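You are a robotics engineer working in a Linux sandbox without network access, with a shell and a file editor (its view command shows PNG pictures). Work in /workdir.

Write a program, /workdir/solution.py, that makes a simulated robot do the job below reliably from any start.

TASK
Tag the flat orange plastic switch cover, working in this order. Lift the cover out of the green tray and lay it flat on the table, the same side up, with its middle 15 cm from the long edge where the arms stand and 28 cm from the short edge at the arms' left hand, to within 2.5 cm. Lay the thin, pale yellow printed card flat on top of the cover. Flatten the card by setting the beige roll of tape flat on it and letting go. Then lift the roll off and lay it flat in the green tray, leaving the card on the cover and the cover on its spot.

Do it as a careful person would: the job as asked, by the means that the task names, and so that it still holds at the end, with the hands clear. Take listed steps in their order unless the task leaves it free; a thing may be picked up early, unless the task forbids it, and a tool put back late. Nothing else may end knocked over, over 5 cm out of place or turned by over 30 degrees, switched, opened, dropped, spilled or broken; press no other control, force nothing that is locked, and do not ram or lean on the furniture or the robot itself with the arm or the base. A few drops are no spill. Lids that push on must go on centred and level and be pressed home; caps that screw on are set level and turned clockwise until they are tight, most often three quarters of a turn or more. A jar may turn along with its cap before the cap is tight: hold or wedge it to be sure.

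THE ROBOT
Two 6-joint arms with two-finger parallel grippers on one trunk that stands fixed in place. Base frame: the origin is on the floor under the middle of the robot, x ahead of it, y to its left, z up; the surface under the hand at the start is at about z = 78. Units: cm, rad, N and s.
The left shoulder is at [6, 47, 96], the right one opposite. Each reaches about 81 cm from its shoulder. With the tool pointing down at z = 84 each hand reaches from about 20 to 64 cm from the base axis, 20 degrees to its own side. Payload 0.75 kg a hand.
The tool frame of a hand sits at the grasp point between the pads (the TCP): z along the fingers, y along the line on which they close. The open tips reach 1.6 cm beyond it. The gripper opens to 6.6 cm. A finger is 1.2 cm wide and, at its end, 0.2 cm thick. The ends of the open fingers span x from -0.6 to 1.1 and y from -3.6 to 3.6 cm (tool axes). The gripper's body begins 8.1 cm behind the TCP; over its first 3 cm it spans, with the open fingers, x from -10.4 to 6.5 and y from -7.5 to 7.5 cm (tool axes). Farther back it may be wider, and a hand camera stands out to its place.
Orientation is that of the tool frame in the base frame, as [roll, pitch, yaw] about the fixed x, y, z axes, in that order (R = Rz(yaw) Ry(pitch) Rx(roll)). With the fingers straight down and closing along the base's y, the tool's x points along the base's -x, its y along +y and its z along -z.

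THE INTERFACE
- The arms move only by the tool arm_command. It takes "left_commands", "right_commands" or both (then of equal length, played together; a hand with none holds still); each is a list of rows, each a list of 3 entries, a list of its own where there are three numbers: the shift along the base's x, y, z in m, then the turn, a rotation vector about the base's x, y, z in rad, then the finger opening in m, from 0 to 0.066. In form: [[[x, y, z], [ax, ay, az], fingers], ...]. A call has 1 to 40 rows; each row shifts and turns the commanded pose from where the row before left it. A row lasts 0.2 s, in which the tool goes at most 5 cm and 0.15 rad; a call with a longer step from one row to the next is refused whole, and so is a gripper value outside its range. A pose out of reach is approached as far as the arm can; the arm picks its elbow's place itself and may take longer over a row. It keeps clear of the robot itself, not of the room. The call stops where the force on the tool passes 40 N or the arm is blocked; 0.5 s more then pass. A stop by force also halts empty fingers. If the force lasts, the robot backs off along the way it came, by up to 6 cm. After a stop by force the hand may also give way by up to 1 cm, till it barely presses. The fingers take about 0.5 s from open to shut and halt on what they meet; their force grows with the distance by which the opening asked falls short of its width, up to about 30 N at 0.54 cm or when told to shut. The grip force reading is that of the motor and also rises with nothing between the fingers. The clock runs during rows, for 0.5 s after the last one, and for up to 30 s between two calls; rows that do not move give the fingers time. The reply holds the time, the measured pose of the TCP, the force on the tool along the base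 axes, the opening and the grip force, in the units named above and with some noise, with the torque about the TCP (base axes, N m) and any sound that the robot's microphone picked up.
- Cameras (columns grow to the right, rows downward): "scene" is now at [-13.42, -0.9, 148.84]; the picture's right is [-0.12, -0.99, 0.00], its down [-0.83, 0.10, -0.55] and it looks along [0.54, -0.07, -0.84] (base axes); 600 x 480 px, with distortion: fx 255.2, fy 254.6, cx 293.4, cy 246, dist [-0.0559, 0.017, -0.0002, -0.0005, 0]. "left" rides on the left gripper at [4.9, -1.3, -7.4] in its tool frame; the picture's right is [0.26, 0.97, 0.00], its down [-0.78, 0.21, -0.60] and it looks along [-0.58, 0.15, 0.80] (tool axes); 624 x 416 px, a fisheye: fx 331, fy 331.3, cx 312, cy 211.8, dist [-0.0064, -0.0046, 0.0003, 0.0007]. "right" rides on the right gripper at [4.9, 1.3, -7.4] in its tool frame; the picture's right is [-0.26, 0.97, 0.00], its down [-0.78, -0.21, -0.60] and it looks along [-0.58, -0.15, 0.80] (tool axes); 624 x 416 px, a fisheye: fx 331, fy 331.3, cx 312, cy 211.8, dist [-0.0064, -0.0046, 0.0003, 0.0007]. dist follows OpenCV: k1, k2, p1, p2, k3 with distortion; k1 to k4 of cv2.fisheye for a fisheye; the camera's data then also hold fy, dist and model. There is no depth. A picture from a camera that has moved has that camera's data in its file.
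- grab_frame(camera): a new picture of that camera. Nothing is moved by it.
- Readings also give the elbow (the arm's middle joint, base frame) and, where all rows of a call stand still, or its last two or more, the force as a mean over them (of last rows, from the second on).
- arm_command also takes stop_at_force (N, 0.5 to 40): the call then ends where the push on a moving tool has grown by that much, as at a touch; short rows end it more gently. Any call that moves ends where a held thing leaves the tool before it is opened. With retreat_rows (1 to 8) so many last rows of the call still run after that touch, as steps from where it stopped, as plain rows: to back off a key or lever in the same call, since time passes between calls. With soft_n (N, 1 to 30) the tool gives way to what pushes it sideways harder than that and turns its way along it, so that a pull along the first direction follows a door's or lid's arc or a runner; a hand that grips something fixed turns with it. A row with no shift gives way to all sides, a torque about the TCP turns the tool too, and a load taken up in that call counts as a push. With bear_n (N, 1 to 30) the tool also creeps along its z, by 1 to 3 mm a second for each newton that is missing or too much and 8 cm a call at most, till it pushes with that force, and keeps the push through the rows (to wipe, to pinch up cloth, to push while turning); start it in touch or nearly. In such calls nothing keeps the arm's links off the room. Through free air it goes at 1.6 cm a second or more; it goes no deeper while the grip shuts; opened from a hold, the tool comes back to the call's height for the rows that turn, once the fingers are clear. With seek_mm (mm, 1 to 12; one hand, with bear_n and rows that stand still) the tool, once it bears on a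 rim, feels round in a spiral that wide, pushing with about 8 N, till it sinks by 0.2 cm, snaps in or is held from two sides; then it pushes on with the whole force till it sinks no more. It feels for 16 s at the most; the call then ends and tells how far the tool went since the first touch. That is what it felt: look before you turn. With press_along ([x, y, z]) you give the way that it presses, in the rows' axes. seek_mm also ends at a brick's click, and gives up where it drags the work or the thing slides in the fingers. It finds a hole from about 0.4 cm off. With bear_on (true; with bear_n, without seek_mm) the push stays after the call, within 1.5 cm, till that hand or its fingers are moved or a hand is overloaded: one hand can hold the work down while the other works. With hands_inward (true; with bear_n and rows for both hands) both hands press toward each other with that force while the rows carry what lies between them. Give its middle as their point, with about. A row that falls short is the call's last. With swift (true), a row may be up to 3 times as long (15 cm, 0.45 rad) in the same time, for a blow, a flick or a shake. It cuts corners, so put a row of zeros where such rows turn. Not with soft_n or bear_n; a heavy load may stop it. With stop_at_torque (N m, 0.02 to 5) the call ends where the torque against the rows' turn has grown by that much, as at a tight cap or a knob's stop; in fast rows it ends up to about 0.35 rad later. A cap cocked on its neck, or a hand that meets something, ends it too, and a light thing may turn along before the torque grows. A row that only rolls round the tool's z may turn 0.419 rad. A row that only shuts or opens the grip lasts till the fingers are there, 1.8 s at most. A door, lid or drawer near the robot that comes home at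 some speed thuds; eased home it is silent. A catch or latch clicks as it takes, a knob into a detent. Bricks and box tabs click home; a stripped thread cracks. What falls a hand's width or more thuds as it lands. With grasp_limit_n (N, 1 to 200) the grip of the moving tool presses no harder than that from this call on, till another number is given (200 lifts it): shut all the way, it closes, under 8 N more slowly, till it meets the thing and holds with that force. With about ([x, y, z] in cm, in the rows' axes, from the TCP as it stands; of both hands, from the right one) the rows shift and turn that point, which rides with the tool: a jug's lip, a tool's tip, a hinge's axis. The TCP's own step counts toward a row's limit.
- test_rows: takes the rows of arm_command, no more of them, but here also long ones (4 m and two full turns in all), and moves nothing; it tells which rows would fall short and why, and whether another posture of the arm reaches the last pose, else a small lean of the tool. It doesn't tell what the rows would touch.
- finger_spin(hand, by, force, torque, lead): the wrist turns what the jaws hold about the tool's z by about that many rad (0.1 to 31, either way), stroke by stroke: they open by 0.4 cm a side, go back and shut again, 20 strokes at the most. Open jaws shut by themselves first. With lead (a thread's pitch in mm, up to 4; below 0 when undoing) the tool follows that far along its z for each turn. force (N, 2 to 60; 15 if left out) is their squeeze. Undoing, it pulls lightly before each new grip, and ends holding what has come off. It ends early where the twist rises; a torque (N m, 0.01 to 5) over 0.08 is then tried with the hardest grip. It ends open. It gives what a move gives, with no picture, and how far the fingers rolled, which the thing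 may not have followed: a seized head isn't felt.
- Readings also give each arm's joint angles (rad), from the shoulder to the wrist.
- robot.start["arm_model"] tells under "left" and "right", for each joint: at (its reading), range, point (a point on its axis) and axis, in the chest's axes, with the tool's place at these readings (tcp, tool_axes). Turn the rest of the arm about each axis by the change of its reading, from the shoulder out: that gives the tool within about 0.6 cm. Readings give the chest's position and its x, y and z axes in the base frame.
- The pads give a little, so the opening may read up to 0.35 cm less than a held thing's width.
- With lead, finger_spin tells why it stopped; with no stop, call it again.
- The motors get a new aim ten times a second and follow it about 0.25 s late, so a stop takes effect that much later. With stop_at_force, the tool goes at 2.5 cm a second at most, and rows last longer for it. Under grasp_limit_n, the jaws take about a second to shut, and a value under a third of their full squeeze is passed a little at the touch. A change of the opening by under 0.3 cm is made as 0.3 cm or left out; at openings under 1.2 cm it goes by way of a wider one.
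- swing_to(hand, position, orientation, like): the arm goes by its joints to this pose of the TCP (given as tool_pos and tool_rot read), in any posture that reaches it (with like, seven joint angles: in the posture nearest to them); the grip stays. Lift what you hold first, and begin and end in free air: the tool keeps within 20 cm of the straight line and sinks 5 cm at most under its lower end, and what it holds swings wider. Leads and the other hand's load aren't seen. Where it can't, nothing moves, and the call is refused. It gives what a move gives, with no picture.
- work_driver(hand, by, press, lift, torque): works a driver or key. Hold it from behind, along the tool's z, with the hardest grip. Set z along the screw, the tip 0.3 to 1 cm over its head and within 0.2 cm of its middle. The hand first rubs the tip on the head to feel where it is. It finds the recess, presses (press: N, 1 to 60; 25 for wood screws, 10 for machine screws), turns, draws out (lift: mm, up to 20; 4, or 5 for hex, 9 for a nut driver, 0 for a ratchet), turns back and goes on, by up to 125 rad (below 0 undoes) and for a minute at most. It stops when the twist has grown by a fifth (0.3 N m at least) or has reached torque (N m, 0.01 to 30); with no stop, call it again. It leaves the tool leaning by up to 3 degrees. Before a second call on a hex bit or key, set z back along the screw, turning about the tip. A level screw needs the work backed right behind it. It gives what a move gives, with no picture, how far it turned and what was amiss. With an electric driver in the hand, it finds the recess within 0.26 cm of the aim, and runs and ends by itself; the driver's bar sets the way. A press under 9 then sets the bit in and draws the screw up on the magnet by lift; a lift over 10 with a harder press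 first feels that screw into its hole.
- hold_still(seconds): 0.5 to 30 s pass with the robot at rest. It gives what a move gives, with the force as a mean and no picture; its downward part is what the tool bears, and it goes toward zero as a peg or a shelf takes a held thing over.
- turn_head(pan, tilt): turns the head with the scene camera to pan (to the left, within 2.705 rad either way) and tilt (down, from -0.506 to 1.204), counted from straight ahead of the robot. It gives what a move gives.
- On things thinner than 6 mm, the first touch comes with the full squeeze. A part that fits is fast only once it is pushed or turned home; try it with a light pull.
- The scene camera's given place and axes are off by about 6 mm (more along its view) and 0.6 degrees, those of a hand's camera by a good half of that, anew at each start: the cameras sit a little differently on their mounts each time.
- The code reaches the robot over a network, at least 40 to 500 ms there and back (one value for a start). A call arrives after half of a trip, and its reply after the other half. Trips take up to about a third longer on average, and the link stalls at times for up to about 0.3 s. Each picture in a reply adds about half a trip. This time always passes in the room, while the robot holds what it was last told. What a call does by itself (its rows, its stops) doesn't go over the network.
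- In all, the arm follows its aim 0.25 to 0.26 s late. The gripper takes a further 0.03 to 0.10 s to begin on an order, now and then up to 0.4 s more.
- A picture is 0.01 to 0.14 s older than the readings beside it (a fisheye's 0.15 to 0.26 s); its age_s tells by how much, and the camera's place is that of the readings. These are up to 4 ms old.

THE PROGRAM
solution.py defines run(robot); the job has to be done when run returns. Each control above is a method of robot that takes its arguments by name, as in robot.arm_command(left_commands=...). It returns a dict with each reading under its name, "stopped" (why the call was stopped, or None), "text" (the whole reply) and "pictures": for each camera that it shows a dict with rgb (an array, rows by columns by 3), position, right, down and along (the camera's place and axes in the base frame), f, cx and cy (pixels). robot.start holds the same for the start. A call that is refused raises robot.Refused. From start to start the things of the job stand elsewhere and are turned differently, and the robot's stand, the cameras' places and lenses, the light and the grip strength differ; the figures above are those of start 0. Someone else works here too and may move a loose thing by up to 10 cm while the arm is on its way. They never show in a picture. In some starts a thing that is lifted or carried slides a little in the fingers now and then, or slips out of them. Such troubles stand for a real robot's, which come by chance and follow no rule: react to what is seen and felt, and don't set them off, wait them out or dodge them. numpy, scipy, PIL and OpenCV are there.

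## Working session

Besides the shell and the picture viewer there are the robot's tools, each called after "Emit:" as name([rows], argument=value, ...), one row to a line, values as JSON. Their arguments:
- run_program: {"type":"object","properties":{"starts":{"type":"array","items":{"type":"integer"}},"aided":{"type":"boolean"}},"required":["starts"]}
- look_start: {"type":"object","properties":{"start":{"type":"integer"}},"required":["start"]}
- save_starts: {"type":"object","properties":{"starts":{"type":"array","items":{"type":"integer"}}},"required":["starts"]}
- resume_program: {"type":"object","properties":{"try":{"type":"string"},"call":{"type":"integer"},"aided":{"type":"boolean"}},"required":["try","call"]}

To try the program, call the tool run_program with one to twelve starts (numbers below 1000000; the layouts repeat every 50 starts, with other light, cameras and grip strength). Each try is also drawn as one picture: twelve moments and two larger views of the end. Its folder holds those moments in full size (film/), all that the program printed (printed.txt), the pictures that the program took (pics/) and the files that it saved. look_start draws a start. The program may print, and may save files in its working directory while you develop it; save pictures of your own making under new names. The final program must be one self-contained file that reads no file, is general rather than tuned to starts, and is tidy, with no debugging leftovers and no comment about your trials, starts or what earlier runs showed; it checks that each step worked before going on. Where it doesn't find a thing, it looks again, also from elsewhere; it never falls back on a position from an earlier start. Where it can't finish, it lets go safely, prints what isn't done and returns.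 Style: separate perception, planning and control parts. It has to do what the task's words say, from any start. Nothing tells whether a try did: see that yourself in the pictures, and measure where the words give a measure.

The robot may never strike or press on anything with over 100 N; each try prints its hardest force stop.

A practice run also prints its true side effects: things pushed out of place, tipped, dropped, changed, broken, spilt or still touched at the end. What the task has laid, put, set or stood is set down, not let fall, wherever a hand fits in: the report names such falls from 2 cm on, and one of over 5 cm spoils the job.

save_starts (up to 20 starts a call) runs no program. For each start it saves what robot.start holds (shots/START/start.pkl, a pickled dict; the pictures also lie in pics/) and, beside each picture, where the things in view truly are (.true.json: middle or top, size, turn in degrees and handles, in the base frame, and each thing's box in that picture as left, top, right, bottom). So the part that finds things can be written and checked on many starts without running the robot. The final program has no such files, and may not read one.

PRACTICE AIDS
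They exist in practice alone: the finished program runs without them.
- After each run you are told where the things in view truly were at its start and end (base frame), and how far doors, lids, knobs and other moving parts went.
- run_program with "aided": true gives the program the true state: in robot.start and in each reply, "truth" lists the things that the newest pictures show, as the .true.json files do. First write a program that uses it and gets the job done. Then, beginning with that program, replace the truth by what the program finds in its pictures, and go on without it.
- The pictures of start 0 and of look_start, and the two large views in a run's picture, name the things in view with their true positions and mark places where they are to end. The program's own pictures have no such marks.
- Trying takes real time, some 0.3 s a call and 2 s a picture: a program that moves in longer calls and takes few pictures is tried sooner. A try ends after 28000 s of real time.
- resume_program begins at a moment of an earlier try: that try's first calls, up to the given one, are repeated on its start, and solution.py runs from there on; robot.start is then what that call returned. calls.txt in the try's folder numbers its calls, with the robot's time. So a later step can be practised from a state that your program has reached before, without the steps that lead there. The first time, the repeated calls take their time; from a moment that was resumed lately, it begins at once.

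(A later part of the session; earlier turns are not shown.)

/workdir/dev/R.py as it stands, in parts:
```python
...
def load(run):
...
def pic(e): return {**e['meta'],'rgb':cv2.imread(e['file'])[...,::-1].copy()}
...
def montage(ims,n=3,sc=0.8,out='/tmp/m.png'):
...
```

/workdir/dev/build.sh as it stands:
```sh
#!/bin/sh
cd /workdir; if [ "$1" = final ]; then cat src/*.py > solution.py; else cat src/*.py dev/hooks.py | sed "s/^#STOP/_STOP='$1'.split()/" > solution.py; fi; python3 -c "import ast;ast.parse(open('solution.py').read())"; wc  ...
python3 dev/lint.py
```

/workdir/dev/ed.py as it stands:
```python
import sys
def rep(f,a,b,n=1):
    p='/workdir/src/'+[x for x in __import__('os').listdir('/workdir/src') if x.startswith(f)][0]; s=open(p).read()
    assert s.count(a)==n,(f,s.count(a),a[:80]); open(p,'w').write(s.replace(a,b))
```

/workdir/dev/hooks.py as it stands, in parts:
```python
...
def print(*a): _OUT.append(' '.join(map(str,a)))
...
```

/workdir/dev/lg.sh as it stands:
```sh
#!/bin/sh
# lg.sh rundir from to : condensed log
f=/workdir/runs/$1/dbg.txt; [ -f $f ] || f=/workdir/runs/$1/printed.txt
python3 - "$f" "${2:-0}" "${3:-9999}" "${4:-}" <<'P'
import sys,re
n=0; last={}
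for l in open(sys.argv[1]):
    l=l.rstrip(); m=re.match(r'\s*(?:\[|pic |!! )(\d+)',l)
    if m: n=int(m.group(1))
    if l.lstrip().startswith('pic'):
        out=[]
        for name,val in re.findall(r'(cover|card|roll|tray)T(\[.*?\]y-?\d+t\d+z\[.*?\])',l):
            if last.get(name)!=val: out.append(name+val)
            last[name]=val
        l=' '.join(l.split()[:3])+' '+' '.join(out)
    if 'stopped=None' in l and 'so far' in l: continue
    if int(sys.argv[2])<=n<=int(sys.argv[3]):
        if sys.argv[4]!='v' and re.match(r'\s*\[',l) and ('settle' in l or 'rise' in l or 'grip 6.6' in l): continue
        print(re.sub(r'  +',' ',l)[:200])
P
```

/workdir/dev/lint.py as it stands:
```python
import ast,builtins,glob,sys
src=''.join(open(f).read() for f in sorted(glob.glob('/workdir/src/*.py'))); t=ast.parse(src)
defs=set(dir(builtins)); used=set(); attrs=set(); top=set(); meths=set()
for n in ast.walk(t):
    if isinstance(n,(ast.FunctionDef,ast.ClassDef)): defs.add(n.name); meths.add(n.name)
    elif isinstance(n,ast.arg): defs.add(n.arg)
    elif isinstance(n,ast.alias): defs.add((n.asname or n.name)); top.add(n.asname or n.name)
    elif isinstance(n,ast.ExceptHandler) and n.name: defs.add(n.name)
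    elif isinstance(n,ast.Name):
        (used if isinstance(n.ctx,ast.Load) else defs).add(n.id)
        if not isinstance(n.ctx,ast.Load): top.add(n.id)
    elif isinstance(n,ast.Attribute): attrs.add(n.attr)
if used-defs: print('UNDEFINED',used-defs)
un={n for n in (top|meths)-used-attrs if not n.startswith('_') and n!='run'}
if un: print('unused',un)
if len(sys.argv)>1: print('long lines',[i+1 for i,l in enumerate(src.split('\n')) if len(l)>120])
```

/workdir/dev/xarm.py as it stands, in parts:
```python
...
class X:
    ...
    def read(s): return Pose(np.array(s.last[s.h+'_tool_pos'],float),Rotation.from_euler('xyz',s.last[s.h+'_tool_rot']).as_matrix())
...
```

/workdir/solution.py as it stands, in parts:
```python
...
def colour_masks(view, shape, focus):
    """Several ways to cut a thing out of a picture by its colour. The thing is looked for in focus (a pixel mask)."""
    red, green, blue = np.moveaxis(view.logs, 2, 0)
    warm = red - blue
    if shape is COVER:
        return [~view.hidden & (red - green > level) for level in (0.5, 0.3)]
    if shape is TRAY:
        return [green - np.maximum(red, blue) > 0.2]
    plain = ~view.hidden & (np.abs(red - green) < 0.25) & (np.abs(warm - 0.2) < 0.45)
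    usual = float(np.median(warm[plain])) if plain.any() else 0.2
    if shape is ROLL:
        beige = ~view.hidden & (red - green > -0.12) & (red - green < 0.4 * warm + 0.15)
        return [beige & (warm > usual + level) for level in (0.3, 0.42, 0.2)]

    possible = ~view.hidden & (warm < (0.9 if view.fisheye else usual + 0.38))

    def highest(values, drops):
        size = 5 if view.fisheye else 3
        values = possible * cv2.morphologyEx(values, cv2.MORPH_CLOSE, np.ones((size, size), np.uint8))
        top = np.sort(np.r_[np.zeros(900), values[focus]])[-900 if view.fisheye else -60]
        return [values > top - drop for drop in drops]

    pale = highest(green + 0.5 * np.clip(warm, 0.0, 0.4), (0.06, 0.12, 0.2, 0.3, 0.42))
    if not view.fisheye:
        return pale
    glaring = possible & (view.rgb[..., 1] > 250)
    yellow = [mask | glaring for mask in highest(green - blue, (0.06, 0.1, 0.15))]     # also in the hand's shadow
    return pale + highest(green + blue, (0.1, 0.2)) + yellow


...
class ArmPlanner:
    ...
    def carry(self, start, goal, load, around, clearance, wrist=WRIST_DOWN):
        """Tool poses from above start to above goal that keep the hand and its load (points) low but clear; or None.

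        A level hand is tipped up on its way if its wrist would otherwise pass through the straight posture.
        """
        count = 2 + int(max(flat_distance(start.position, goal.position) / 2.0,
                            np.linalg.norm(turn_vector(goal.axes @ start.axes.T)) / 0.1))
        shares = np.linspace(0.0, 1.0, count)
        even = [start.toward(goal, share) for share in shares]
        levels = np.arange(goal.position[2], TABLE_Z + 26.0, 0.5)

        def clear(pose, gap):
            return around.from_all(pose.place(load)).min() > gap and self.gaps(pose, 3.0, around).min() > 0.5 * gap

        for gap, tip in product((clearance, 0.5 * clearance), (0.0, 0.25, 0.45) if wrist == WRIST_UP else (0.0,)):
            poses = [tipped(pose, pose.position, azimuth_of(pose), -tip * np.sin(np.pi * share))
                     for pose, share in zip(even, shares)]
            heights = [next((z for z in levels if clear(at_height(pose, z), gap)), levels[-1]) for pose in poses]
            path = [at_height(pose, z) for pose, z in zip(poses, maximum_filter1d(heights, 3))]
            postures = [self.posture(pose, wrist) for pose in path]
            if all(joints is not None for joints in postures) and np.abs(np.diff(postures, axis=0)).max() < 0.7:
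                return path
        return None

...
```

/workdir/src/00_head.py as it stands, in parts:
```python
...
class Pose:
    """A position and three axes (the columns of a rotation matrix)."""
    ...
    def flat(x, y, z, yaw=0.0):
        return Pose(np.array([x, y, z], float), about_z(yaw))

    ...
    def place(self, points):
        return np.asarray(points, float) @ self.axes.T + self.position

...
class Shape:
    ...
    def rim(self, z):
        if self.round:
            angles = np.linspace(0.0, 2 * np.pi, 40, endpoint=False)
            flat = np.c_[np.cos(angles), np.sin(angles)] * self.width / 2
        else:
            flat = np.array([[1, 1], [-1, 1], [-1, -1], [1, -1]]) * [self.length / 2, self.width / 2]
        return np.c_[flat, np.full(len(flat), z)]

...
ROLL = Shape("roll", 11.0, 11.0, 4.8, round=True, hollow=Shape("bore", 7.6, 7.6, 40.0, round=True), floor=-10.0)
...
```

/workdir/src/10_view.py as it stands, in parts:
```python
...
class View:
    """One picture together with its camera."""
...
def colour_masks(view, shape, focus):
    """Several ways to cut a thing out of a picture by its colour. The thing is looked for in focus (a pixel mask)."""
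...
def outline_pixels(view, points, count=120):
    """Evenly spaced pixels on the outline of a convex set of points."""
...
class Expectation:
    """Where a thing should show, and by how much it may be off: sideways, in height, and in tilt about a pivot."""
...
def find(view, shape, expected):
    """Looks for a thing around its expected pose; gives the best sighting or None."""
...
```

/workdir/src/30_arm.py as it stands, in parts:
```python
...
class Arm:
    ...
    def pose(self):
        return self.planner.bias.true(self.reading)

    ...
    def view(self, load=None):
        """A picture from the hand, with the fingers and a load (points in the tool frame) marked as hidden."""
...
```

```bash
cd /workdir && cat > /tmp/v4.py <<'E'
import sys; sys.argv=['x']
exec(open('/workdir/dev/R.py').read().split("if __name__")[0])
d='/workdir/runs/045_start30/pics/'; ims=[]
def P(n): return {**json.load(open(d+n+'.json')),'rgb':cv2.imread(d+n+'.png')[...,::-1].copy()}
v=View(P('153_right')); s=find(v,ROLL,Expectation(Pose.flat(50,3,79.8),5.5,0.5,0.08,v.camera.position)); print(s and (s.pose.position,s.visible,s.matched,s.oddness))
_m=match
def match(*a):
    r=_m(*a); print('  ',r.pose.position,round(r.visible,2),round(r.matched,2),round(r.oddness,1)); ALL.append(r); return r
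ALL=[]
v=View(P('159_right')); t=find(v,ROLL,Expectation(s.pose,1.2,0.2,0.02,v.camera.position)); print(t)
im=cv2.imread(d+'159_right.png'); b=max(ALL,key=lambda r:r.merit)
for pts in (ROLL.corners,ROLL.hollow.rim(ROLL.height)):
    for q in outline_pixels(v,b.pose.place(pts),60): cv2.circle(im,tuple(np.round(q).astype(int)),1,(0,0,255),-1)
m=colour_masks(v,ROLL,None)
montage([('153',cv2.imread(d+'153_right.png')),('159',im),('masks',np.dstack(m).astype(np.uint8)*255)],3,0.9)
E
python3 /tmp/v4.py
```

```text
(array([48.9 ,  2.98, 79.97]), 0.8958333333333334, 0.9488372093023256, 0.1595766157308623)
   [50.23  3.32 78.81] 0.63 0.54 7.0
   [50.24  3.33 78.81] 0.62 0.54 6.9
   [50.41  3.48 78.69] 0.62 0.55 6.6
   [50.41  3.49 78.69] 0.62 0.55 6.8
   [49.69  3.24 79.22] 0.62 0.54 4.6
   [48.88  3.12 79.78] 0.6 0.72 0.8
Sighting(pose=Pose(position=array([48.88,  3.12, 79.78]), axes=array([[ 1.  ,  0.01, -0.  ],
       [-0.01,  1.  ,  0.  ],
       [ 0.  , -0.  ,  1.  ]])), visible=0.6, matched=0.7222222222222222, oddness=0.8233504013812682)
```

View /tmp/m.png

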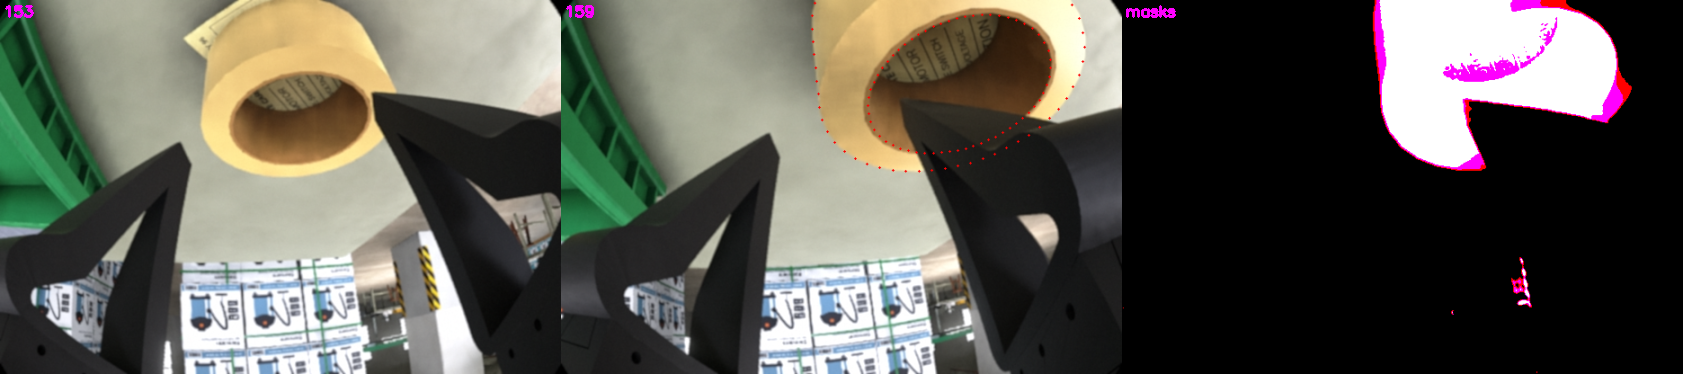

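```bash
cd /workdir && cat > dev/t30.py <<'E'
exec(open('/workdir/dev/R.py').read().split("if __name__")[0])
from multiprocessing import Pool
_cm=colour_masks; NEW=[0]
def colour_masks(view,shape,focus):
    m=_cm(view,shape,focus)
    if NEW[0] and shape is ROLL and view.fisheye: m=m+[m[0]|(view.rgb[...,0]>250)]
    return m
def one(d):
    P=load(d); out=[]
    for f in pickle.load(open(d+'/finds.pkl','rb')):
        if f[1]!='roll' or P[f[0]]['camera']=='scene': continue
        v=View(pic(P[f[0]])); v.camera=Pose(*f[2]); v.hidden=np.unpackbits(f[3])[:416*624].reshape(416,624)>0
        if (v.rgb[...,0]>250).mean()<0.001: continue
        e=Expectation(Pose(*f[4]),*f[5:9]); r=[]
        for NEW[0] in (0,1): r.append(find(v,ROLL,e))
        a,b=r; dev=lambda s: s and round(float(np.linalg.norm(s.pose.position-e.pose.position)),2)
        out.append((d[-8:],f[0],f[5],a and round(a.matched,2),b and round(b.matched,2),dev(a),dev(b),np.linalg.norm(a.pose.position-b.pose.position).round(2) if a and b else None))
    return out
if __name__=='__main__':
    with Pool(2) as p: R=sum(p.map(one,sorted(glob.glob('/workdir/runs/04[0346]_*'))),[])
    print(len(R),'old none',sum(r[3] is None for r in R),'new none',sum(r[4] is None for r in R),'improved',sum((r[4] or 0)>(r[3] or 0)+0.03 for r in R))
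    for r in R:
        if (r[3] is None)!=(r[4] is None) or (r[7] or 0)>0.2: print(*r)
E
time python3 dev/t30.py
```

```text
Still running in the background as job /tmp/bash_jobs.1000/70fc3f18067d (pid 14995).
```

```bash
cat /tmp/bash_jobs.1000/70fc3f18067d/stdout | cut -c1-120 | head -60
```

```text
240 old none 42 new none 36 improved 33
start120 115 4.0 None 0.71 None 0.44 None
start175 113 1.2 None 0.86 None 0.48 None
start175 113 2.2 0.63 0.86 2.34 0.48 2.31
start175 116 2.2 None 0.68 None 2.36 None
start128 141 4.0 None 0.84 None 0.21 None
start157 91 4.0 None 0.8 None 0.32 None
start157 125 4.0 None 0.88 None 0.5 None
```

```bash
cd /workdir && cat > /tmp/e.py <<'E'
exec(open('dev/ed.py').read())
rep('10','''        return [beige & (warm > usual + level) for level in (0.3, 0.42, 0.2)]
''','''        masks = [beige & (warm > usual + level) for level in (0.3, 0.42, 0.2)]
        return masks + [masks[0] | ~view.hidden & (view.rgb[..., 0] > 250)] if view.fisheye else masks   # with glare
''')
E
python3 /tmp/e.py; dev/build.sh; sed -i 's/(0.0, 0.25, 0.45) if wrist/(0.45, 0.25, 0.0) if wrist/' solution.py; grep -c "(0.45, 0.25, 0.0)" solution.py
```

```text
2245 solution.py
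1
```

Emit:
run_program(starts=[88,80,169,170], aided=true)

```text
start 88: the program ran to its end; ended at 265 s after 135 calls; force stops 0; side effects: none; picture: runs/048_start88/film.png
truly, at the start (base frame, cm): blank switch cover middle [53.8, -35.0, 79.7], turned 0.0 degrees; moulder table top [55.0, -30.0, 78.0], turned 0.0 degrees; head route card middle [64.9, 12.2, 78.0], turned 80.0 degrees; tape roll middle [49.4, 3.2, 80.4], turned 85.0 degrees; moulder good tray top [53.8, -35.0, 78.8], turned 0.0 degrees; moulder good tray middle [53.8, -35.0, 81.0], turned 0.0 degrees
truly, at the end (base frame, cm): blank switch cover middle [49.0, -7.4, 78.9], turned 32.0 degrees; moulder table top [55.0, -30.0, 78.0], turned 0.0 degrees; head route card middle [50.2, -7.6, 79.8], turned 164.0 degrees; tape roll middle [54.3, -35.3, 81.2], turned 81.0 degrees; moulder good tray top [53.8, -35.0, 78.8], turned 0.0 degrees; measuring jug middle [56.8, -60.0, 85.2], turned 90.0 degrees; moulder good tray middle [53.8, -35.0, 81.0], turned 0.0 degrees
Done.

start 80: the program ran to its end; ended at 269 s after 135 calls; force stops 0; side effects: none; picture: runs/048_start80/film.png
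truly, at the start (base frame, cm): blank switch cover middle [55.3, -25.0, 79.7], turned 0.0 degrees; moulder table top [55.0, -20.0, 78.0], turned 0.0 degrees; head route card middle [72.0, 19.6, 78.0], turned 163.0 degrees; tape roll middle [51.5, 17.4, 80.4], turned -176.0 degrees; moulder good tray top [55.3, -25.0, 78.8], turned 0.0 degrees; moulder good tray middle [55.3, -25.0, 81.0], turned 0.0 degrees; measuring jug middle [58.3, -50.0, 85.2], turned 90.0 degrees
truly, at the end (base frame, cm): blank switch cover middle [50.6, 2.1, 78.9], turned 47.0 degrees; moulder table top [55.0, -20.0, 78.0], turned 0.0 degrees; head route card middle [51.1, 2.0, 79.8], turned -155.0 degrees; tape roll middle [56.0, -24.7, 81.2], turned -170.0 degrees; moulder good tray top [55.3, -25.0, 78.8], turned 0.0 degrees; measuring jug middle [58.3, -50.0, 85.2], turned 90.0 degrees; moulder good tray middle [55.3, -25.0, 81.0], turned 0.0 degrees
Done.

start 169: the program ran to its end; ended at 275 s after 144 calls; force stops 0; side effects: none; picture: runs/048_start169/film.png
truly, at the start (base frame, cm): blank switch cover middle [45.0, -33.1, 79.7], turned 0.0 degrees; head route card middle [63.8, 15.3, 78.0], turned 119.0 degrees; tape roll middle [39.0, 11.2, 80.4], turned 115.0 degrees; moulder good tray top [45.0, -33.1, 78.8], turned 0.0 degrees; moulder good tray middle [45.0, -33.1, 81.0], turned 0.0 degrees; measuring jug middle [48.0, -58.0, 85.2], turned 90.0 degrees
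truly, at the end (base frame, cm): blank switch cover middle [44.6, -2.8, 78.9], turned 14.0 degrees; moulder table top [50.0, -25.0, 78.0], turned 0.0 degrees; head route card middle [44.5, -3.1, 79.8], turned 169.0 degrees; tape roll middle [45.3, -33.6, 81.2], turned 82.0 degrees; moulder good tray top [45.0, -33.1, 78.8], turned 0.0 degrees; measuring jug middle [48.0, -58.0, 85.2], turned 90.0 degrees; moulder good tray middle [45.0, -33.1, 81.0], turned 0.0 degrees
Done.

start 170: the program ran to its end; ended at 273 s after 147 calls; force stops 0; side effects: none; picture: runs/048_start170/film.png
truly, at the start (base frame, cm): blank switch cover middle [45.0, -35.3, 79.7], turned 0.0 degrees; moulder table top [50.0, -25.0, 78.0], turned 0.0 degrees; head route card middle [60.6, 16.1, 78.0], turned 66.0 degrees; tape roll middle [37.8, 9.7, 80.4], turned -31.0 degrees; moulder good tray top [45.0, -35.3, 78.8], turned 0.0 degrees; moulder good tray middle [45.0, -35.3, 81.0], turned 0.0 degrees
truly, at the end (base frame, cm): blank switch cover middle [45.4, -3.2, 78.9], turned -89.0 degrees; moulder table top [50.0, -25.0, 78.0], turned 0.0 degrees; head route card middle [46.0, -3.3, 79.8], turned 115.0 degrees; tape roll middle [44.9, -35.3, 81.2], turned -8.0 degrees; moulder good tray top [45.0, -35.3, 78.8], turned 0.0 degrees; measuring jug middle [48.0, -60.3, 85.2], turned 90.0 degrees; moulder good tray middle [45.0, -35.3, 81.0], turned 0.0 degrees
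Setback: the left hand doesn't see the roll where it was | Done.
```

```bash
cd /workdir && python3 dev/chk.py '048*'; grep -h "carry_card" runs/048_*/dbg.txt | cut -c1-130; dev/lg.sh 048_start170 0 9999 | grep -B6 -A2 "doesn't see" | cut -c1-170; dev/build.sh
```

```text
048_start169 CKKRT. roll-card[0.2 0.2 2.4] t0 card-cover[-0.1 -0.3  0.9] t0 az-12 dip22-38 r12.6
048_start170 CKKR!RT. roll-card[ 0.5 -0.5  2.4] t0 card-cover[ 0.7 -0.3  0.9] t0 az5 dip27-38 r8.6
048_start80 CKKRT. roll-card[ 0.2 -0.1  2.4] t0 card-cover[ 0.5 -0.1  0.9] t0 az0 dip22-32 r12.9
048_start88 CKKRT. roll-card[0.4 0.7 2.4] t0 card-cover[ 1.2 -0.2  0.9] t0 az-10 dip22-32 r12.4
  [63 t112] l at[41.92 -2.9  91.24] w0.00 carry_card err[ 0.37 -0.02 -0.15][ 2.3 -0.3 -0.6]
  [64 t116] l at[41.07 -3.06 90.96] w0.00 carry_card err[ 0.32  0.32 -0.43][ 2.9 -0.2 -0.2]
  [65 t123] l at[44.57  1.53 90.69] w0.00 carry_card err[ 0.38  0.11 -0.19][ 2.3 -0.6 -0.4]
  [63 t120] l at[45.35 -6.87 90.47] w0.00 carry_card err[ 0.48  0.27 -0.41][3.3 0.5 0. ]
pic 82 scene 
 inspect roll rel None vis0.32 m1.00 odd0.0
 [83 t146] l at[36.34 14.82 88.05] w4.95 pick err[-0.05 -0.16 -0.07][-0.3 0. -0.3]
pic 85 left roll[37.0, 15.6, 80.4]y-30t0z[78.0, 82.8]
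 locate roll exp [37.62 9.99 78. ]y-11 -> None nofit
 locate roll exp [37.62 9.99 78. ]y-11 -> None nofit
Setback: the left hand doesn't see the roll where it was
pic 89 scene 
SURVEY corner [29.66 25.6 78. ]y-0 tray[ 15.1 -59.65 0. ]y-0 cover[ 15.78 -28.3 0. ]y-94 card[ 15.91 -28.15 1.8 ]y-67 roll[ 7. -9.47 0. ]y1
2245 solution.py
```

Emit:
run_program(starts=[138,130,81,82,83,84,85,86,87,89,171,172], aided=true)

```text
start 138: the program ran to its end; ended at 260 s after 144 calls; force stops 0; side effects: none; picture: runs/049_start138/film.png
truly, at the start (base frame, cm): blank switch cover middle [53.8, -35.0, 79.7], turned 0.0 degrees; moulder table top [55.0, -30.0, 78.0], turned 0.0 degrees; head route card middle [64.9, 12.2, 78.0], turned 80.0 degrees; tape roll middle [49.4, 3.2, 80.4], turned 85.0 degrees; moulder good tray top [53.8, -35.0, 78.8], turned 0.0 degrees; moulder good tray middle [53.8, -35.0, 81.0], turned 0.0 degrees; measuring jug middle [56.8, -60.0, 85.2], turned 90.0 degrees
truly, at the end (base frame, cm): blank switch cover middle [50.1, -6.5, 78.9], turned 32.0 degrees; moulder table top [55.0, -30.0, 78.0], turned 0.0 degrees; head route card middle [48.4, -6.7, 79.8], turned 173.0 degrees; tape roll middle [54.4, -35.1, 81.2], turned 84.0 degrees; moulder good tray top [53.8, -35.0, 78.8], turned 0.0 degrees; measuring jug middle [56.8, -60.0, 85.2], turned 90.0 degrees; moulder good tray middle [53.8, -35.0, 81.0], turned 0.0 degrees
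Setback: the left hand doesn't see the card where it was | Done.

start 130: the program ran to its end; ended at 257 s after 128 calls; force stops 0; side effects: none; picture: runs/049_start130/film.png
truly, at the start (base frame, cm): blank switch cover middle [55.3, -25.0, 79.7], turned 0.0 degrees; moulder table top [55.0, -20.0, 78.0], turned 0.0 degrees; head route card middle [72.0, 19.6, 78.0], turned 163.0 degrees; tape roll middle [51.5, 17.4, 80.4], turned -176.0 degrees; moulder good tray top [55.3, -25.0, 78.8], turned 0.0 degrees; moulder good tray middle [55.3, -25.0, 81.0], turned 0.0 degrees
truly, at the end (base frame, cm): blank switch cover middle [50.4, 2.6, 78.9], turned 30.0 degrees; moulder table top [55.0, -20.0, 78.0], turned 0.0 degrees; head route card middle [50.2, 2.5, 79.8], turned -141.0 degrees; tape roll middle [54.7, -25.1, 81.2], turned -176.0 degrees; moulder good tray top [55.3, -25.0, 78.8], turned 0.0 degrees; measuring jug middle [58.3, -50.0, 85.2], turned 90.0 degrees; moulder good tray middle [55.3, -25.0, 81.0], turned 0.0 degrees
Done.

start 81: the program ran to its end; ended at 288 s after 149 calls; force stops 0; side effects: none; picture: runs/049_start81/film.png
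truly, at the start (base frame, cm): blank switch cover middle [48.9, -30.0, 79.7], turned 0.0 degrees; moulder table top [50.0, -25.0, 78.0], turned 0.0 degrees; head route card middle [67.1, 18.4, 78.0], turned 60.0 degrees; tape roll middle [49.3, 13.3, 80.4], turned -135.0 degrees; moulder good tray top [48.9, -30.0, 78.8], turned 0.0 degrees; moulder good tray middle [48.9, -30.0, 81.0], turned 0.0 degrees; measuring jug middle [51.9, -55.0, 85.2], turned 90.0 degrees
truly, at the end (base frame, cm): blank switch cover middle [44.5, -3.2, 78.9], turned -90.0 degrees; moulder table top [50.0, -25.0, 78.0], turned 0.0 degrees; head route card middle [45.1, -3.5, 79.8], turned 103.0 degrees; tape roll middle [49.1, -30.4, 81.2], turned -136.0 degrees; moulder good tray top [48.9, -30.0, 78.8], turned 0.0 degrees; measuring jug middle [51.9, -55.0, 85.2], turned 90.0 degrees; moulder good tray middle [48.9, -30.0, 81.0], turned 0.0 degrees
Done.

start 82: the program ran to its end; ended at 267 s after 154 calls; force stops 0; side effects: none; picture: runs/049_start82/film.png
truly, at the start (base frame, cm): blank switch cover middle [52.9, -30.0, 79.7], turned 0.0 degrees; moulder table top [50.0, -25.0, 78.0], turned 0.0 degrees; head route card middle [66.8, 19.3, 78.0], turned -50.0 degrees; tape roll middle [51.5, 11.4, 80.4], turned 90.0 degrees; moulder good tray top [52.9, -30.0, 78.8], turned 0.0 degrees; moulder good tray middle [52.9, -30.0, 81.0], turned 0.0 degrees; measuring jug middle [55.9, -55.0, 85.2], turned 90.0 degrees
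truly, at the end (base frame, cm): blank switch cover middle [44.7, -2.9, 78.9], turned 17.0 degrees; moulder table top [50.0, -25.0, 78.0], turned 0.0 degrees; head route card middle [46.0, -3.5, 79.8], turned -10.0 degrees; tape roll middle [53.7, -29.7, 81.2], turned 107.0 degrees; moulder good tray top [52.9, -30.0, 78.8], turned 0.0 degrees; measuring jug middle [55.9, -55.0, 85.2], turned 90.0 degrees; moulder good tray middle [52.9, -30.0, 81.0], turned 0.0 degrees
Setback: the left arm was stopped: stopped in row 5 (left hand): the h | Setback: a place is out of the right arm's reach | Done.

start 83: the program ran to its end; ended at 224 s after 128 calls; force stops 0; side effects: none; picture: runs/049_start83/film.png
truly, at the start (base frame, cm): blank switch cover middle [51.0, -35.0, 79.7], turned 0.0 degrees; moulder table top [50.0, -30.0, 78.0], turned 0.0 degrees; head route card middle [66.6, 15.5, 78.0], turned 172.0 degrees; tape roll middle [39.9, 9.0, 80.4], turned 152.0 degrees; moulder good tray top [51.0, -35.0, 78.8], turned 0.0 degrees; moulder good tray middle [51.0, -35.0, 81.0], turned 0.0 degrees; measuring jug middle [54.0, -60.0, 85.2], turned 90.0 degrees
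truly, at the end (base frame, cm): blank switch cover middle [44.7, -7.4, 78.9], turned 30.0 degrees; moulder table top [50.0, -30.0, 78.0], turned 0.0 degrees; head route card middle [44.2, -6.9, 79.8], turned -146.0 degrees; tape roll middle [51.2, -35.8, 81.2], turned 162.0 degrees; moulder good tray top [51.0, -35.0, 78.8], turned 0.0 degrees; measuring jug middle [54.0, -60.0, 85.2], turned 90.0 degrees; moulder good tray middle [51.0, -35.0, 81.0], turned 0.0 degrees
Done.

start 84: the program ran to its end; ended at 224 s after 137 calls; force stops 0; side effects: none; picture: runs/049_start84/film.png
truly, at the start (base frame, cm): blank switch cover middle [52.5, -35.0, 79.7], turned 0.0 degrees; moulder table top [50.0, -30.0, 78.0], turned 0.0 degrees; head route card middle [66.4, 15.6, 78.0], turned 158.0 degrees; tape roll middle [48.1, 9.2, 80.4], turned 62.0 degrees; moulder good tray top [52.5, -35.0, 78.8], turned 0.0 degrees; moulder good tray middle [52.5, -35.0, 81.0], turned 0.0 degrees
truly, at the end (base frame, cm): blank switch cover middle [45.0, -8.0, 78.9], turned 16.0 degrees; moulder table top [50.0, -30.0, 78.0], turned 0.0 degrees; head route card middle [44.8, -7.8, 79.8], turned -165.0 degrees; tape roll middle [52.9, -35.0, 81.2], turned 114.0 degrees; moulder good tray top [52.5, -35.2, 78.8], turned 0.0 degrees; measuring jug middle [55.5, -60.0, 85.2], turned 90.0 degrees; moulder good tray middle [52.5, -35.2, 81.0], turned 0.0 degrees
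Done.

start 85: the program ran to its end; ended at 234 s after 131 calls; force stops 0; side effects: none; picture: runs/049_start85/film.png
truly, at the start (base frame, cm): blank switch cover middle [53.7, -30.0, 79.7], turned 0.0 degrees; moulder table top [50.0, -25.0, 78.0], turned 0.0 degrees; head route card middle [57.8, 18.2, 78.0], turned -98.0 degrees; tape roll middle [39.8, 12.2, 80.4], turned -6.0 degrees; moulder good tray top [53.7, -30.0, 78.8], turned 0.0 degrees; moulder good tray middle [53.7, -30.0, 81.0], turned 0.0 degrees
truly, at the end (base frame, cm): blank switch cover middle [44.7, -2.8, 78.9], turned 89.0 degrees; moulder table top [50.0, -25.0, 78.0], turned 0.0 degrees; head route card middle [45.5, -3.8, 79.8], turned -55.0 degrees; tape roll middle [53.8, -29.8, 81.2], turned -11.0 degrees; moulder good tray top [53.7, -30.0, 78.8], turned 0.0 degrees; measuring jug middle [56.7, -55.0, 85.2], turned 90.0 degrees; moulder good tray middle [53.7, -30.0, 81.0], turned 0.0 degrees
Done.

start 86: the program ran to its end; ended at 301 s after 139 calls; force stops 0; side effects: none; picture: runs/049_start86/film.png
truly, at the start (base frame, cm): blank switch cover middle [45.0, -40.4, 79.7], turned 0.0 degrees; moulder table top [50.0, -30.0, 78.0], turned 0.0 degrees; head route card middle [58.5, 8.4, 78.0], turned 54.0 degrees; tape roll middle [40.3, 5.2, 80.4], turned 83.0 degrees; moulder good tray top [45.0, -40.4, 78.8], turned 0.0 degrees; moulder good tray middle [45.0, -40.4, 81.0], turned 0.0 degrees; measuring jug middle [48.0, -65.4, 85.2], turned 90.0 degrees
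truly, at the end (base frame, cm): blank switch cover middle [44.6, -7.5, 78.9], turned -75.0 degrees; moulder table top [50.0, -30.0, 78.0], turned 0.0 degrees; head route card middle [44.5, -7.1, 79.8], turned 110.0 degrees; tape roll middle [44.3, -40.4, 81.2], turned 117.0 degrees; moulder good tray top [45.0, -40.4, 78.8], turned 0.0 degrees; moulder good tray middle [45.0, -40.4, 81.0], turned 0.0 degrees; measuring jug middle [48.0, -65.4, 85.2], turned 90.0 degrees
Setback: the right hand doesn't see the roll where it was | Done.

start 87: the program ran to its end; ended at 302 s after 150 calls; force stops 0; side effects: none; picture: runs/049_start87/film.png
truly, at the start (base frame, cm): blank switch cover middle [50.0, -28.0, 79.7], turned 0.0 degrees; moulder table top [55.0, -20.0, 78.0], turned 0.0 degrees; head route card middle [60.3, 20.0, 78.0], turned -39.0 degrees; tape roll middle [43.3, 14.6, 80.4], turned 104.0 degrees; moulder good tray top [50.0, -28.0, 78.8], turned 0.0 degrees; moulder good tray middle [50.0, -28.0, 81.0], turned 0.0 degrees
truly, at the end (base frame, cm): blank switch cover middle [49.8, 2.9, 78.9], turned 46.0 degrees; moulder table top [55.0, -20.0, 78.0], turned 0.0 degrees; head route card middle [49.3, 2.6, 79.8], turned 27.0 degrees; tape roll middle [49.7, -27.9, 81.2], turned 127.0 degrees; moulder good tray top [50.0, -28.0, 78.8], turned 0.0 degrees; measuring jug middle [53.0, -53.0, 85.2], turned 90.0 degrees; moulder good tray middle [50.0, -28.0, 81.0], turned 0.0 degrees
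Setback: the right hand doesn't see the cover where it was | Done.

start 89: the program ran to its end; ended at 227 s after 132 calls; force stops 0; side effects: none; picture: runs/049_start89/film.png
truly, at the start (base frame, cm): blank switch cover middle [49.9, -30.0, 79.7], turned 0.0 degrees; moulder table top [50.0, -25.0, 78.0], turned 0.0 degrees; head route card middle [58.4, 20.8, 78.0], turned -168.0 degrees; tape roll middle [37.2, 15.3, 80.4], turned -71.0 degrees; moulder good tray top [49.9, -30.0, 78.8], turned 0.0 degrees; moulder good tray middle [49.9, -30.0, 81.0], turned 0.0 degrees; measuring jug middle [52.9, -55.0, 85.2], turned 90.0 degrees
truly, at the end (base frame, cm): blank switch cover middle [45.2, -3.5, 78.9], turned 47.0 degrees; moulder table top [50.0, -25.0, 78.0], turned 0.0 degrees; head route card middle [45.6, -4.5, 79.8], turned -92.0 degrees; tape roll middle [50.1, -29.7, 81.2], turned -53.0 degrees; moulder good tray top [49.9, -30.0, 78.8], turned 0.0 degrees; measuring jug middle [52.9, -55.0, 85.2], turned 90.0 degrees; moulder good tray middle [49.9, -30.0, 81.0], turned 0.0 degrees
Done.

start 171: the program ran to its end; ended at 353 s after 178 calls; force stops 0; side effects: none; picture: runs/049_start171/film.png
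truly, at the start (base frame, cm): blank switch cover middle [49.4, -30.0, 79.7], turned 0.0 degrees; moulder table top [50.0, -25.0, 78.0], turned 0.0 degrees; head route card middle [64.0, 18.6, 78.0], turned -73.0 degrees; tape roll middle [43.3, 15.1, 80.4], turned -157.0 degrees; moulder good tray top [49.4, -30.0, 78.8], turned 0.0 degrees; moulder good tray middle [49.4, -30.0, 81.0], turned 0.0 degrees
truly, at the end (base frame, cm): blank switch cover middle [44.0, -3.0, 78.9], turned 5.0 degrees; moulder table top [50.0, -25.0, 78.0], turned 0.0 degrees; head route card middle [44.6, -2.6, 79.8], turned -3.0 degrees; tape roll middle [49.9, -30.5, 81.2], turned -161.0 degrees; moulder good tray top [49.4, -30.0, 78.8], turned 0.0 degrees; measuring jug middle [52.4, -55.0, 85.2], turned 90.0 degrees; moulder good tray middle [49.4, -30.0, 81.0], turned 0.0 degrees
Setback: the left hand doesn't see the roll where it was | Done.

start 172: the program ran to its end; ended at 258 s after 149 calls; force stops 0; side effects: none; picture: runs/049_start172/film.png
truly, at the start (base frame, cm): blank switch cover middle [53.7, -25.0, 79.7], turned 0.0 degrees; moulder table top [55.0, -20.0, 78.0], turned 0.0 degrees; head route card middle [68.1, 24.3, 78.0], turned -76.0 degrees; tape roll middle [42.6, 16.1, 80.4], turned -44.0 degrees; moulder good tray top [53.7, -25.0, 78.8], turned 0.0 degrees; moulder good tray middle [53.7, -25.0, 81.0], turned 0.0 degrees
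truly, at the end (base frame, cm): blank switch cover middle [50.5, 1.5, 78.9], turned 49.0 degrees; moulder table top [55.0, -20.0, 78.0], turned 0.0 degrees; head route card middle [51.3, 1.7, 79.8], turned -1.0 degrees; tape roll middle [54.1, -24.7, 81.2], turned -36.0 degrees; moulder good tray top [53.7, -25.0, 78.8], turned 0.0 degrees; measuring jug middle [56.7, -50.0, 85.2], turned 90.0 degrees; moulder good tray middle [53.7, -25.0, 81.0], turned 0.0 degrees
Done.
```

```bash
cd /workdir; python3 dev/chk.py '049*' | cut -c1-110; echo; dev/lg.sh 049_start82 0 9999 | grep -B9 -A3 "out of the right" | cut -c1-170; echo; dev/lg.sh 049_start138 0 9999 | sed -n '/^PINCH az/,/STEP flatten/p' | grep -v take_card | cut -c1-170 | tail -22;  echo; grep -E "^SURVEY" runs/049_start138/dbg.txt | tail -2 | cut -c1-170
```

```text
049_start130 CKKRT. roll-card[0.  0.  2.4] t0 card-cover[-0.2 -0.1  0.9] t0 az2 dip22-32 r14.2
049_start138 CKK!KRT. roll-card[0.7 0.4 2.4] t0 card-cover[-1.6 -0.1  0.9] t0 az-2 dip22-32 r13.3
049_start171 CKKR!bRT. roll-card[ 0.  -0.1  2.4] t0 card-cover[0.6 0.4 0.9] t0 az10 dip22-32 r13.0
049_start172 CKKRT. roll-card[-0.1 -0.6  2.4] t0 card-cover[0.9 0.1 0.9] t0 az12 dip22-38 r12.3
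049_start81 CKKKRT. roll-card[-0.1  0.1  2.4] t0 card-cover[ 0.6 -0.3  0.9] t0 az-15 dip27-38 r10.6
049_start82 CKKR!RT!T. roll-card[-0.3 -0.2  2.4] t0 card-cover[ 1.3 -0.6  0.9] t0 az-10 dip22-38 r12.6
049_start83 CKKRT. roll-card[ 0.4 -0.6  2.4] t0 card-cover[-0.5  0.5  0.9] t0 az-18 dip22-32 r13.7
049_start84 CKKRT. roll-card[-0.1  0.5  2.4] t0 card-cover[-0.2  0.1  0.9] t0 az-20 dip22-32 r14.2
049_start85 CKKRT. roll-card[-0.6  0.2  2.4] t0 card-cover[ 0.9 -0.9  0.9] t0 az-22 dip22-38 r12.0
049_start86 CKKR!RT. roll-card[ 0.5 -0.2  2.4] t0 card-cover[0.  0.3 0.9] t0 az-10 dip22-32 r12.0
049_start87 C!CCKKRT. roll-card[0.3 0.  2.4] t0 card-cover[-0.5 -0.3  0.9] t0 az2 dip22-32 r13.2
049_start89 CKKRT. roll-card[1.1 0.2 2.4] t0 card-cover[ 0.6 -0.9  0.9] t0 az0 dip27-38 r7.6

pic 110 scene roll[46.4, -3.7, 86.4]y104t5z[83.5, 89.4]
 inspect card rel None vis0.37 m0.98 odd0.0
 [114 t191] l at[48.17 0.73 83.03] w2.02 touch_down F [9.37, -9.97, 6.71]
 [115 t193] l at[48.14 0.72 83.02] w5.02 grip 5.0 0.1
 [116 t196] l at[45.96 1.69 89.58] w5.02 put err[ 0.2 -0.43 0.13][-0.1 0. -0.1]
pic 119 scene card[46.0, -3.5, 79.8]y-10t0z[79.8, 79.8] roll[45.7, -3.7, 82.2]y104t0z[79.8, 84.6]
SURVEY corner [29.14 24.98 78. ]y0 tray[ 23.11 -55.16 0. ]y0 cover[ 14.95 -28.17 0. ]y15 card[ 16.02 -28.35 1.8 ]y-9 roll[ 15.77 -28.81 1.8 ]y-8
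STEP stow_roll
LEG roll right tilt0lo [45.03 -3.76 79.8 ]y127 -> [ 52.49 -30.09 78.8 ]y120
Setback: a place is out of the right arm's reach
pic 124 scene 
SURVEY corner [29.04 24.85 78. ]y0 tray[ 23.1 -55.1 0. ]y-0 cover[ 15. -27.96 0. ]y16 card[ 16.02 -28.35 1.8 ]y-9 roll[ 15.58 -28.7 1.8 ]y-19
STEP stow_roll

pic 66 left 
 locate card exp [56.57 16.78 78. ]y81 -> [57.34 17.35 78. ]y81 lean[-2.6 -0.6 0.8] rise0.99 vis0.80 m0.99 odd0.7
pic 67 scene 
 inspect card rel [-0.02 -0.03 0. ][-0. -0. -0.1] vis1.00 m0.99 odd0.1
pic 70 left 
 locate card exp [57.34 17.35 78. ]y81 -> [57.34 17.29 78. ]y81 lean[-2.8 -0.3 0. ] rise0.99 vis1.00 m0.97 odd0.2
 [74 t129] l at[57.47 22.76 80.8 ] w0.00 grip 0.0 30.3
LAY az-2 dip22-32 r13.3 card[48.4 -6.99 79.8 ]y166 cover[50.2 -7.06 78. ]y32 cost7.1
 [75 t134] l at[43.53 -7.16 90.57] w0.00 carry_card err[ 0.61 0.09 -0.31][ 3.1 0.5 -0.3]
pic 76 scene card[47.8, -5.7, 86.9]y170t34z[83.2, 90.6]
 inspect card rel None nofit
pic 77 left 
 locate cover exp [50.2 -7.06 78. ]y32 -> [50.67 -8.22 78. ]y32 lean[0.4 2.4 1.5] rise-0.12 vis0.74 m0.91 odd0.6
LAY az-2 dip22-32 r13.3 card[48.87 -8.14 79.8 ]y166 cover[50.67 -8.22 78. ]y32 cost7.7
 [78 t136] l at[43.28 -7.14 85.01] w0.00 lay_card err[-0.28 0.31 -2.24][2.1 1.1 0.2]
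 [80 t140] l at[42.67 -7.45 81.81] w0.56 lay_card err[-0.22 -0.03 -0.03][-0.3 -0.2 -0.2]
 [81 t142] l at[44.28 -7.4 82.34] w6.54 lay_card err[-0.05 0.08 -0.2 ][0. 0. 0.1]
 [82 t144] l at[41.62 -6.84 81.7 ] w6.54 lay_card err[ 0.34 0.44 -0.64][0.5 0.2 0.4]
 [83 t146] l at[39.61 -6.97 87.79] w6.54 lay_card err[-0.01 -0.19 0.09][ 0.5 -0. 0.1]
pic 86 scene cover[50.0, -6.5, 78.9]y33t0z[78.0, 79.8] card[48.8, -6.2, 79.8]y169t0z[79.8, 79.8]
SURVEY corner [34.52 19.82 78. ]y0 tray[ 19.54 -55.72 0. ]y-0 cover[ 15.11 -27.06 0. ]y37 card[ 14.28 -26.78 1.8 ]y-11 roll[ 15.2 -17.32 0. ]y6
STEP flatten_card

SURVEY corner [34.76 19.8  78.  ]y0 tray[ 19.3  -55.69   0.  ]y-0 cover[ 15.3  -26.91   0.  ]y37 card[ 14.28 -26.78   1.8 ]y-11 roll[ 14.51 -26.54   1.8 ]y-3
SURVEY corner [34.66 19.8  78.  ]y0 tray[ 19.41 -55.68   0.  ]y-0 cover[ 15.5  -26.84   0.  ]y34 card[ 13.79 -27.02   1.8 ]y-7 roll[ 20.2  -55.98   0.8 ]y2
```

```bash
cd /workdir && for r in 86 171; do dev/lg.sh 049_start$r 0 9999 | grep -B5 "doesn't see" | cut -c1-150; done; python3 - <<'E'
import pickle
L=pickle.load(open('/workdir/runs/049_start84/log.pkl','rb')); last=None
for x in L:
    for t in x[3].get('truth',[]) or []:
        if t['name']=='moulder good tray' and 'centre' in t and t['centre']!=last: print(x[0],t['centre']); last=t['centre']
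E
dev/lg.sh 049_start84 0 32 | cut -c1-150 | sed -n 3,26p
```

```text
LEG roll right tilt20lo [39.7 5.89 78. ]y90 -> [44.11 -6.52 79.8 ]y90
 [76 t157] r at[39.91 -0.03 89.72] w6.60 swing_to err[ 0.24 -0.15 -1.62][-1.1 1.4 -0.2] q [ 0.87 0.7 1.1 0.25 1.12 -0.78]
pic 77 right roll[47.5, 7.3, 80.4]y82t0z[78.0, 82.8]
 locate roll exp [39.7 5.89 78. ]y90 -> None nofit
 locate roll exp [39.7 5.89 78. ]y90 -> None nofit
Setback: the right hand doesn't see the roll where it was
 inspect roll rel None vis0.42 m1.00 odd0.0
 [94 t181] l at[40.48 18.21 88.33] w5.03 pick err[-0.07 -0.24 0.2 ][-0.1 -0.2 -0.2]
pic 99 left roll[52.8, 12.8, 80.4]y-157t0z[78.0, 82.8]
 locate roll exp [43.56 14.29 78. ]y11 -> None nofit
 locate roll exp [43.56 14.29 78. ]y11 -> None nofit
Setback: the left hand doesn't see the roll where it was
1 [52.5, -35.0, 81.0]
19 [52.5, -35.2, 81.0]
STEP lay_cover
LEG cover right tilt10lo [ 51.92 -35.47 78.8 ]y-1 -> [44.51 -8.22 78. ]y15
 [6 t11] r at[ 47.51 -35.74 89.53] w6.59 swing_to err[-0.21 -0.36 -0.48][-0.3 0.5 -0.1] q [ 0.29 0.26 1.8 -0.07 0.92 0.35]
pic 7 right 
 locate cover exp [ 51.92 -35.47 78.8 ]y-1 -> [ 52.55 -34.99 78.8 ]y-1 lean[0.5 0.2 1. ] rise0.16 vis1.00 m1.00 odd0.3
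pic 8 scene 
 inspect cover rel [-0.11 -0.05 -0. ][ 0. 0. -2.2] vis0.53 m1.00 odd0.0
 [9 t13] r at[ 51.84 -34.68 86.02] w6.59 pick err[-0.08 0.29 -0.11][-0.2 0.1 0.1]
pic 14 right 
 locate cover exp [ 52.55 -34.99 78.8 ]y-1 -> [ 52.57 -34.84 78.8 ]y-1 lean[0.4 0.2 1. ] rise0.14 vis0.75 m1.00 odd0.1
pic 17 right 
 locate cover exp [ 52.57 -34.84 78.8 ]y-1 -> [ 52.5 -34.81 78.8 ]y-1 lean[0.4 0.3 1. ] rise0.14 vis0.72 m1.00 odd0.1
 [18 t22] r at[ 52.57 -34.66 80.71] w6.59 pick err[-0.21 0.16 -0.21][ 0.2 0.2 -0. ]
 [19 t23] r at[ 52.57 -34.62 80.7 ] w5.88 grip 0.0 25.2
 [20 t25] r at[ 52.47 -34.64 83.14] w5.88 carry err[-0.1 -0.02 -0.3 ][0. 0.7 0.1]
pic 21 right cover[52.4, -34.8, 81.4]y0t4z[80.1, 82.8]
 inspect cover rel [-0.08 -0.05 -0.68][-0.1 3.3 -0.1] vis0.64 m1.00 odd0.7
 [22 t26] r at[ 52.58 -34.57 84.74] w5.88 carry err[0.11 0.07 0.16][ 0.2 -0.4 0.1]
pic 23 right cover[52.5, -34.7, 83.0]y0t4z[81.8, 84.3]
 inspect cover rel [ 0.02 0.01 -0. ][ 0.1 -0.1 -0. ] vis0.64 m1.00 odd0.0
 [24 t29] r at[ 49.72 -23.92 89.74] w5.99 carry err[ 0.15 -0.17 0.16][-0.1 0. -0.4]
pic 25 right cover[49.7, -24.1, 88.0]y6t3z[86.8, 89.2]
 inspect cover rel [ 0.03 -0.01 -0.04][-0.2 0.1 -0.1] vis0.64 m1.00 odd0.0
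 [26 t32] r at[ 46.53 -13.35 83.46] w5.88 carry err[-0.06 -0.35 -0.16][-0.5 -0.3 0.2]
```

```bash
cd /workdir && dev/build.sh final && grep -n -i "truth\|pickle\|open(\|debug\|hook" solution.py; awk 'length>120' solution.py | wc -l; cp solution.py dev/final_v2.py; diff dev/final_v1.py solution.py | grep -c '^[<>]'
```

```text
2134 solution.py
0
41
```

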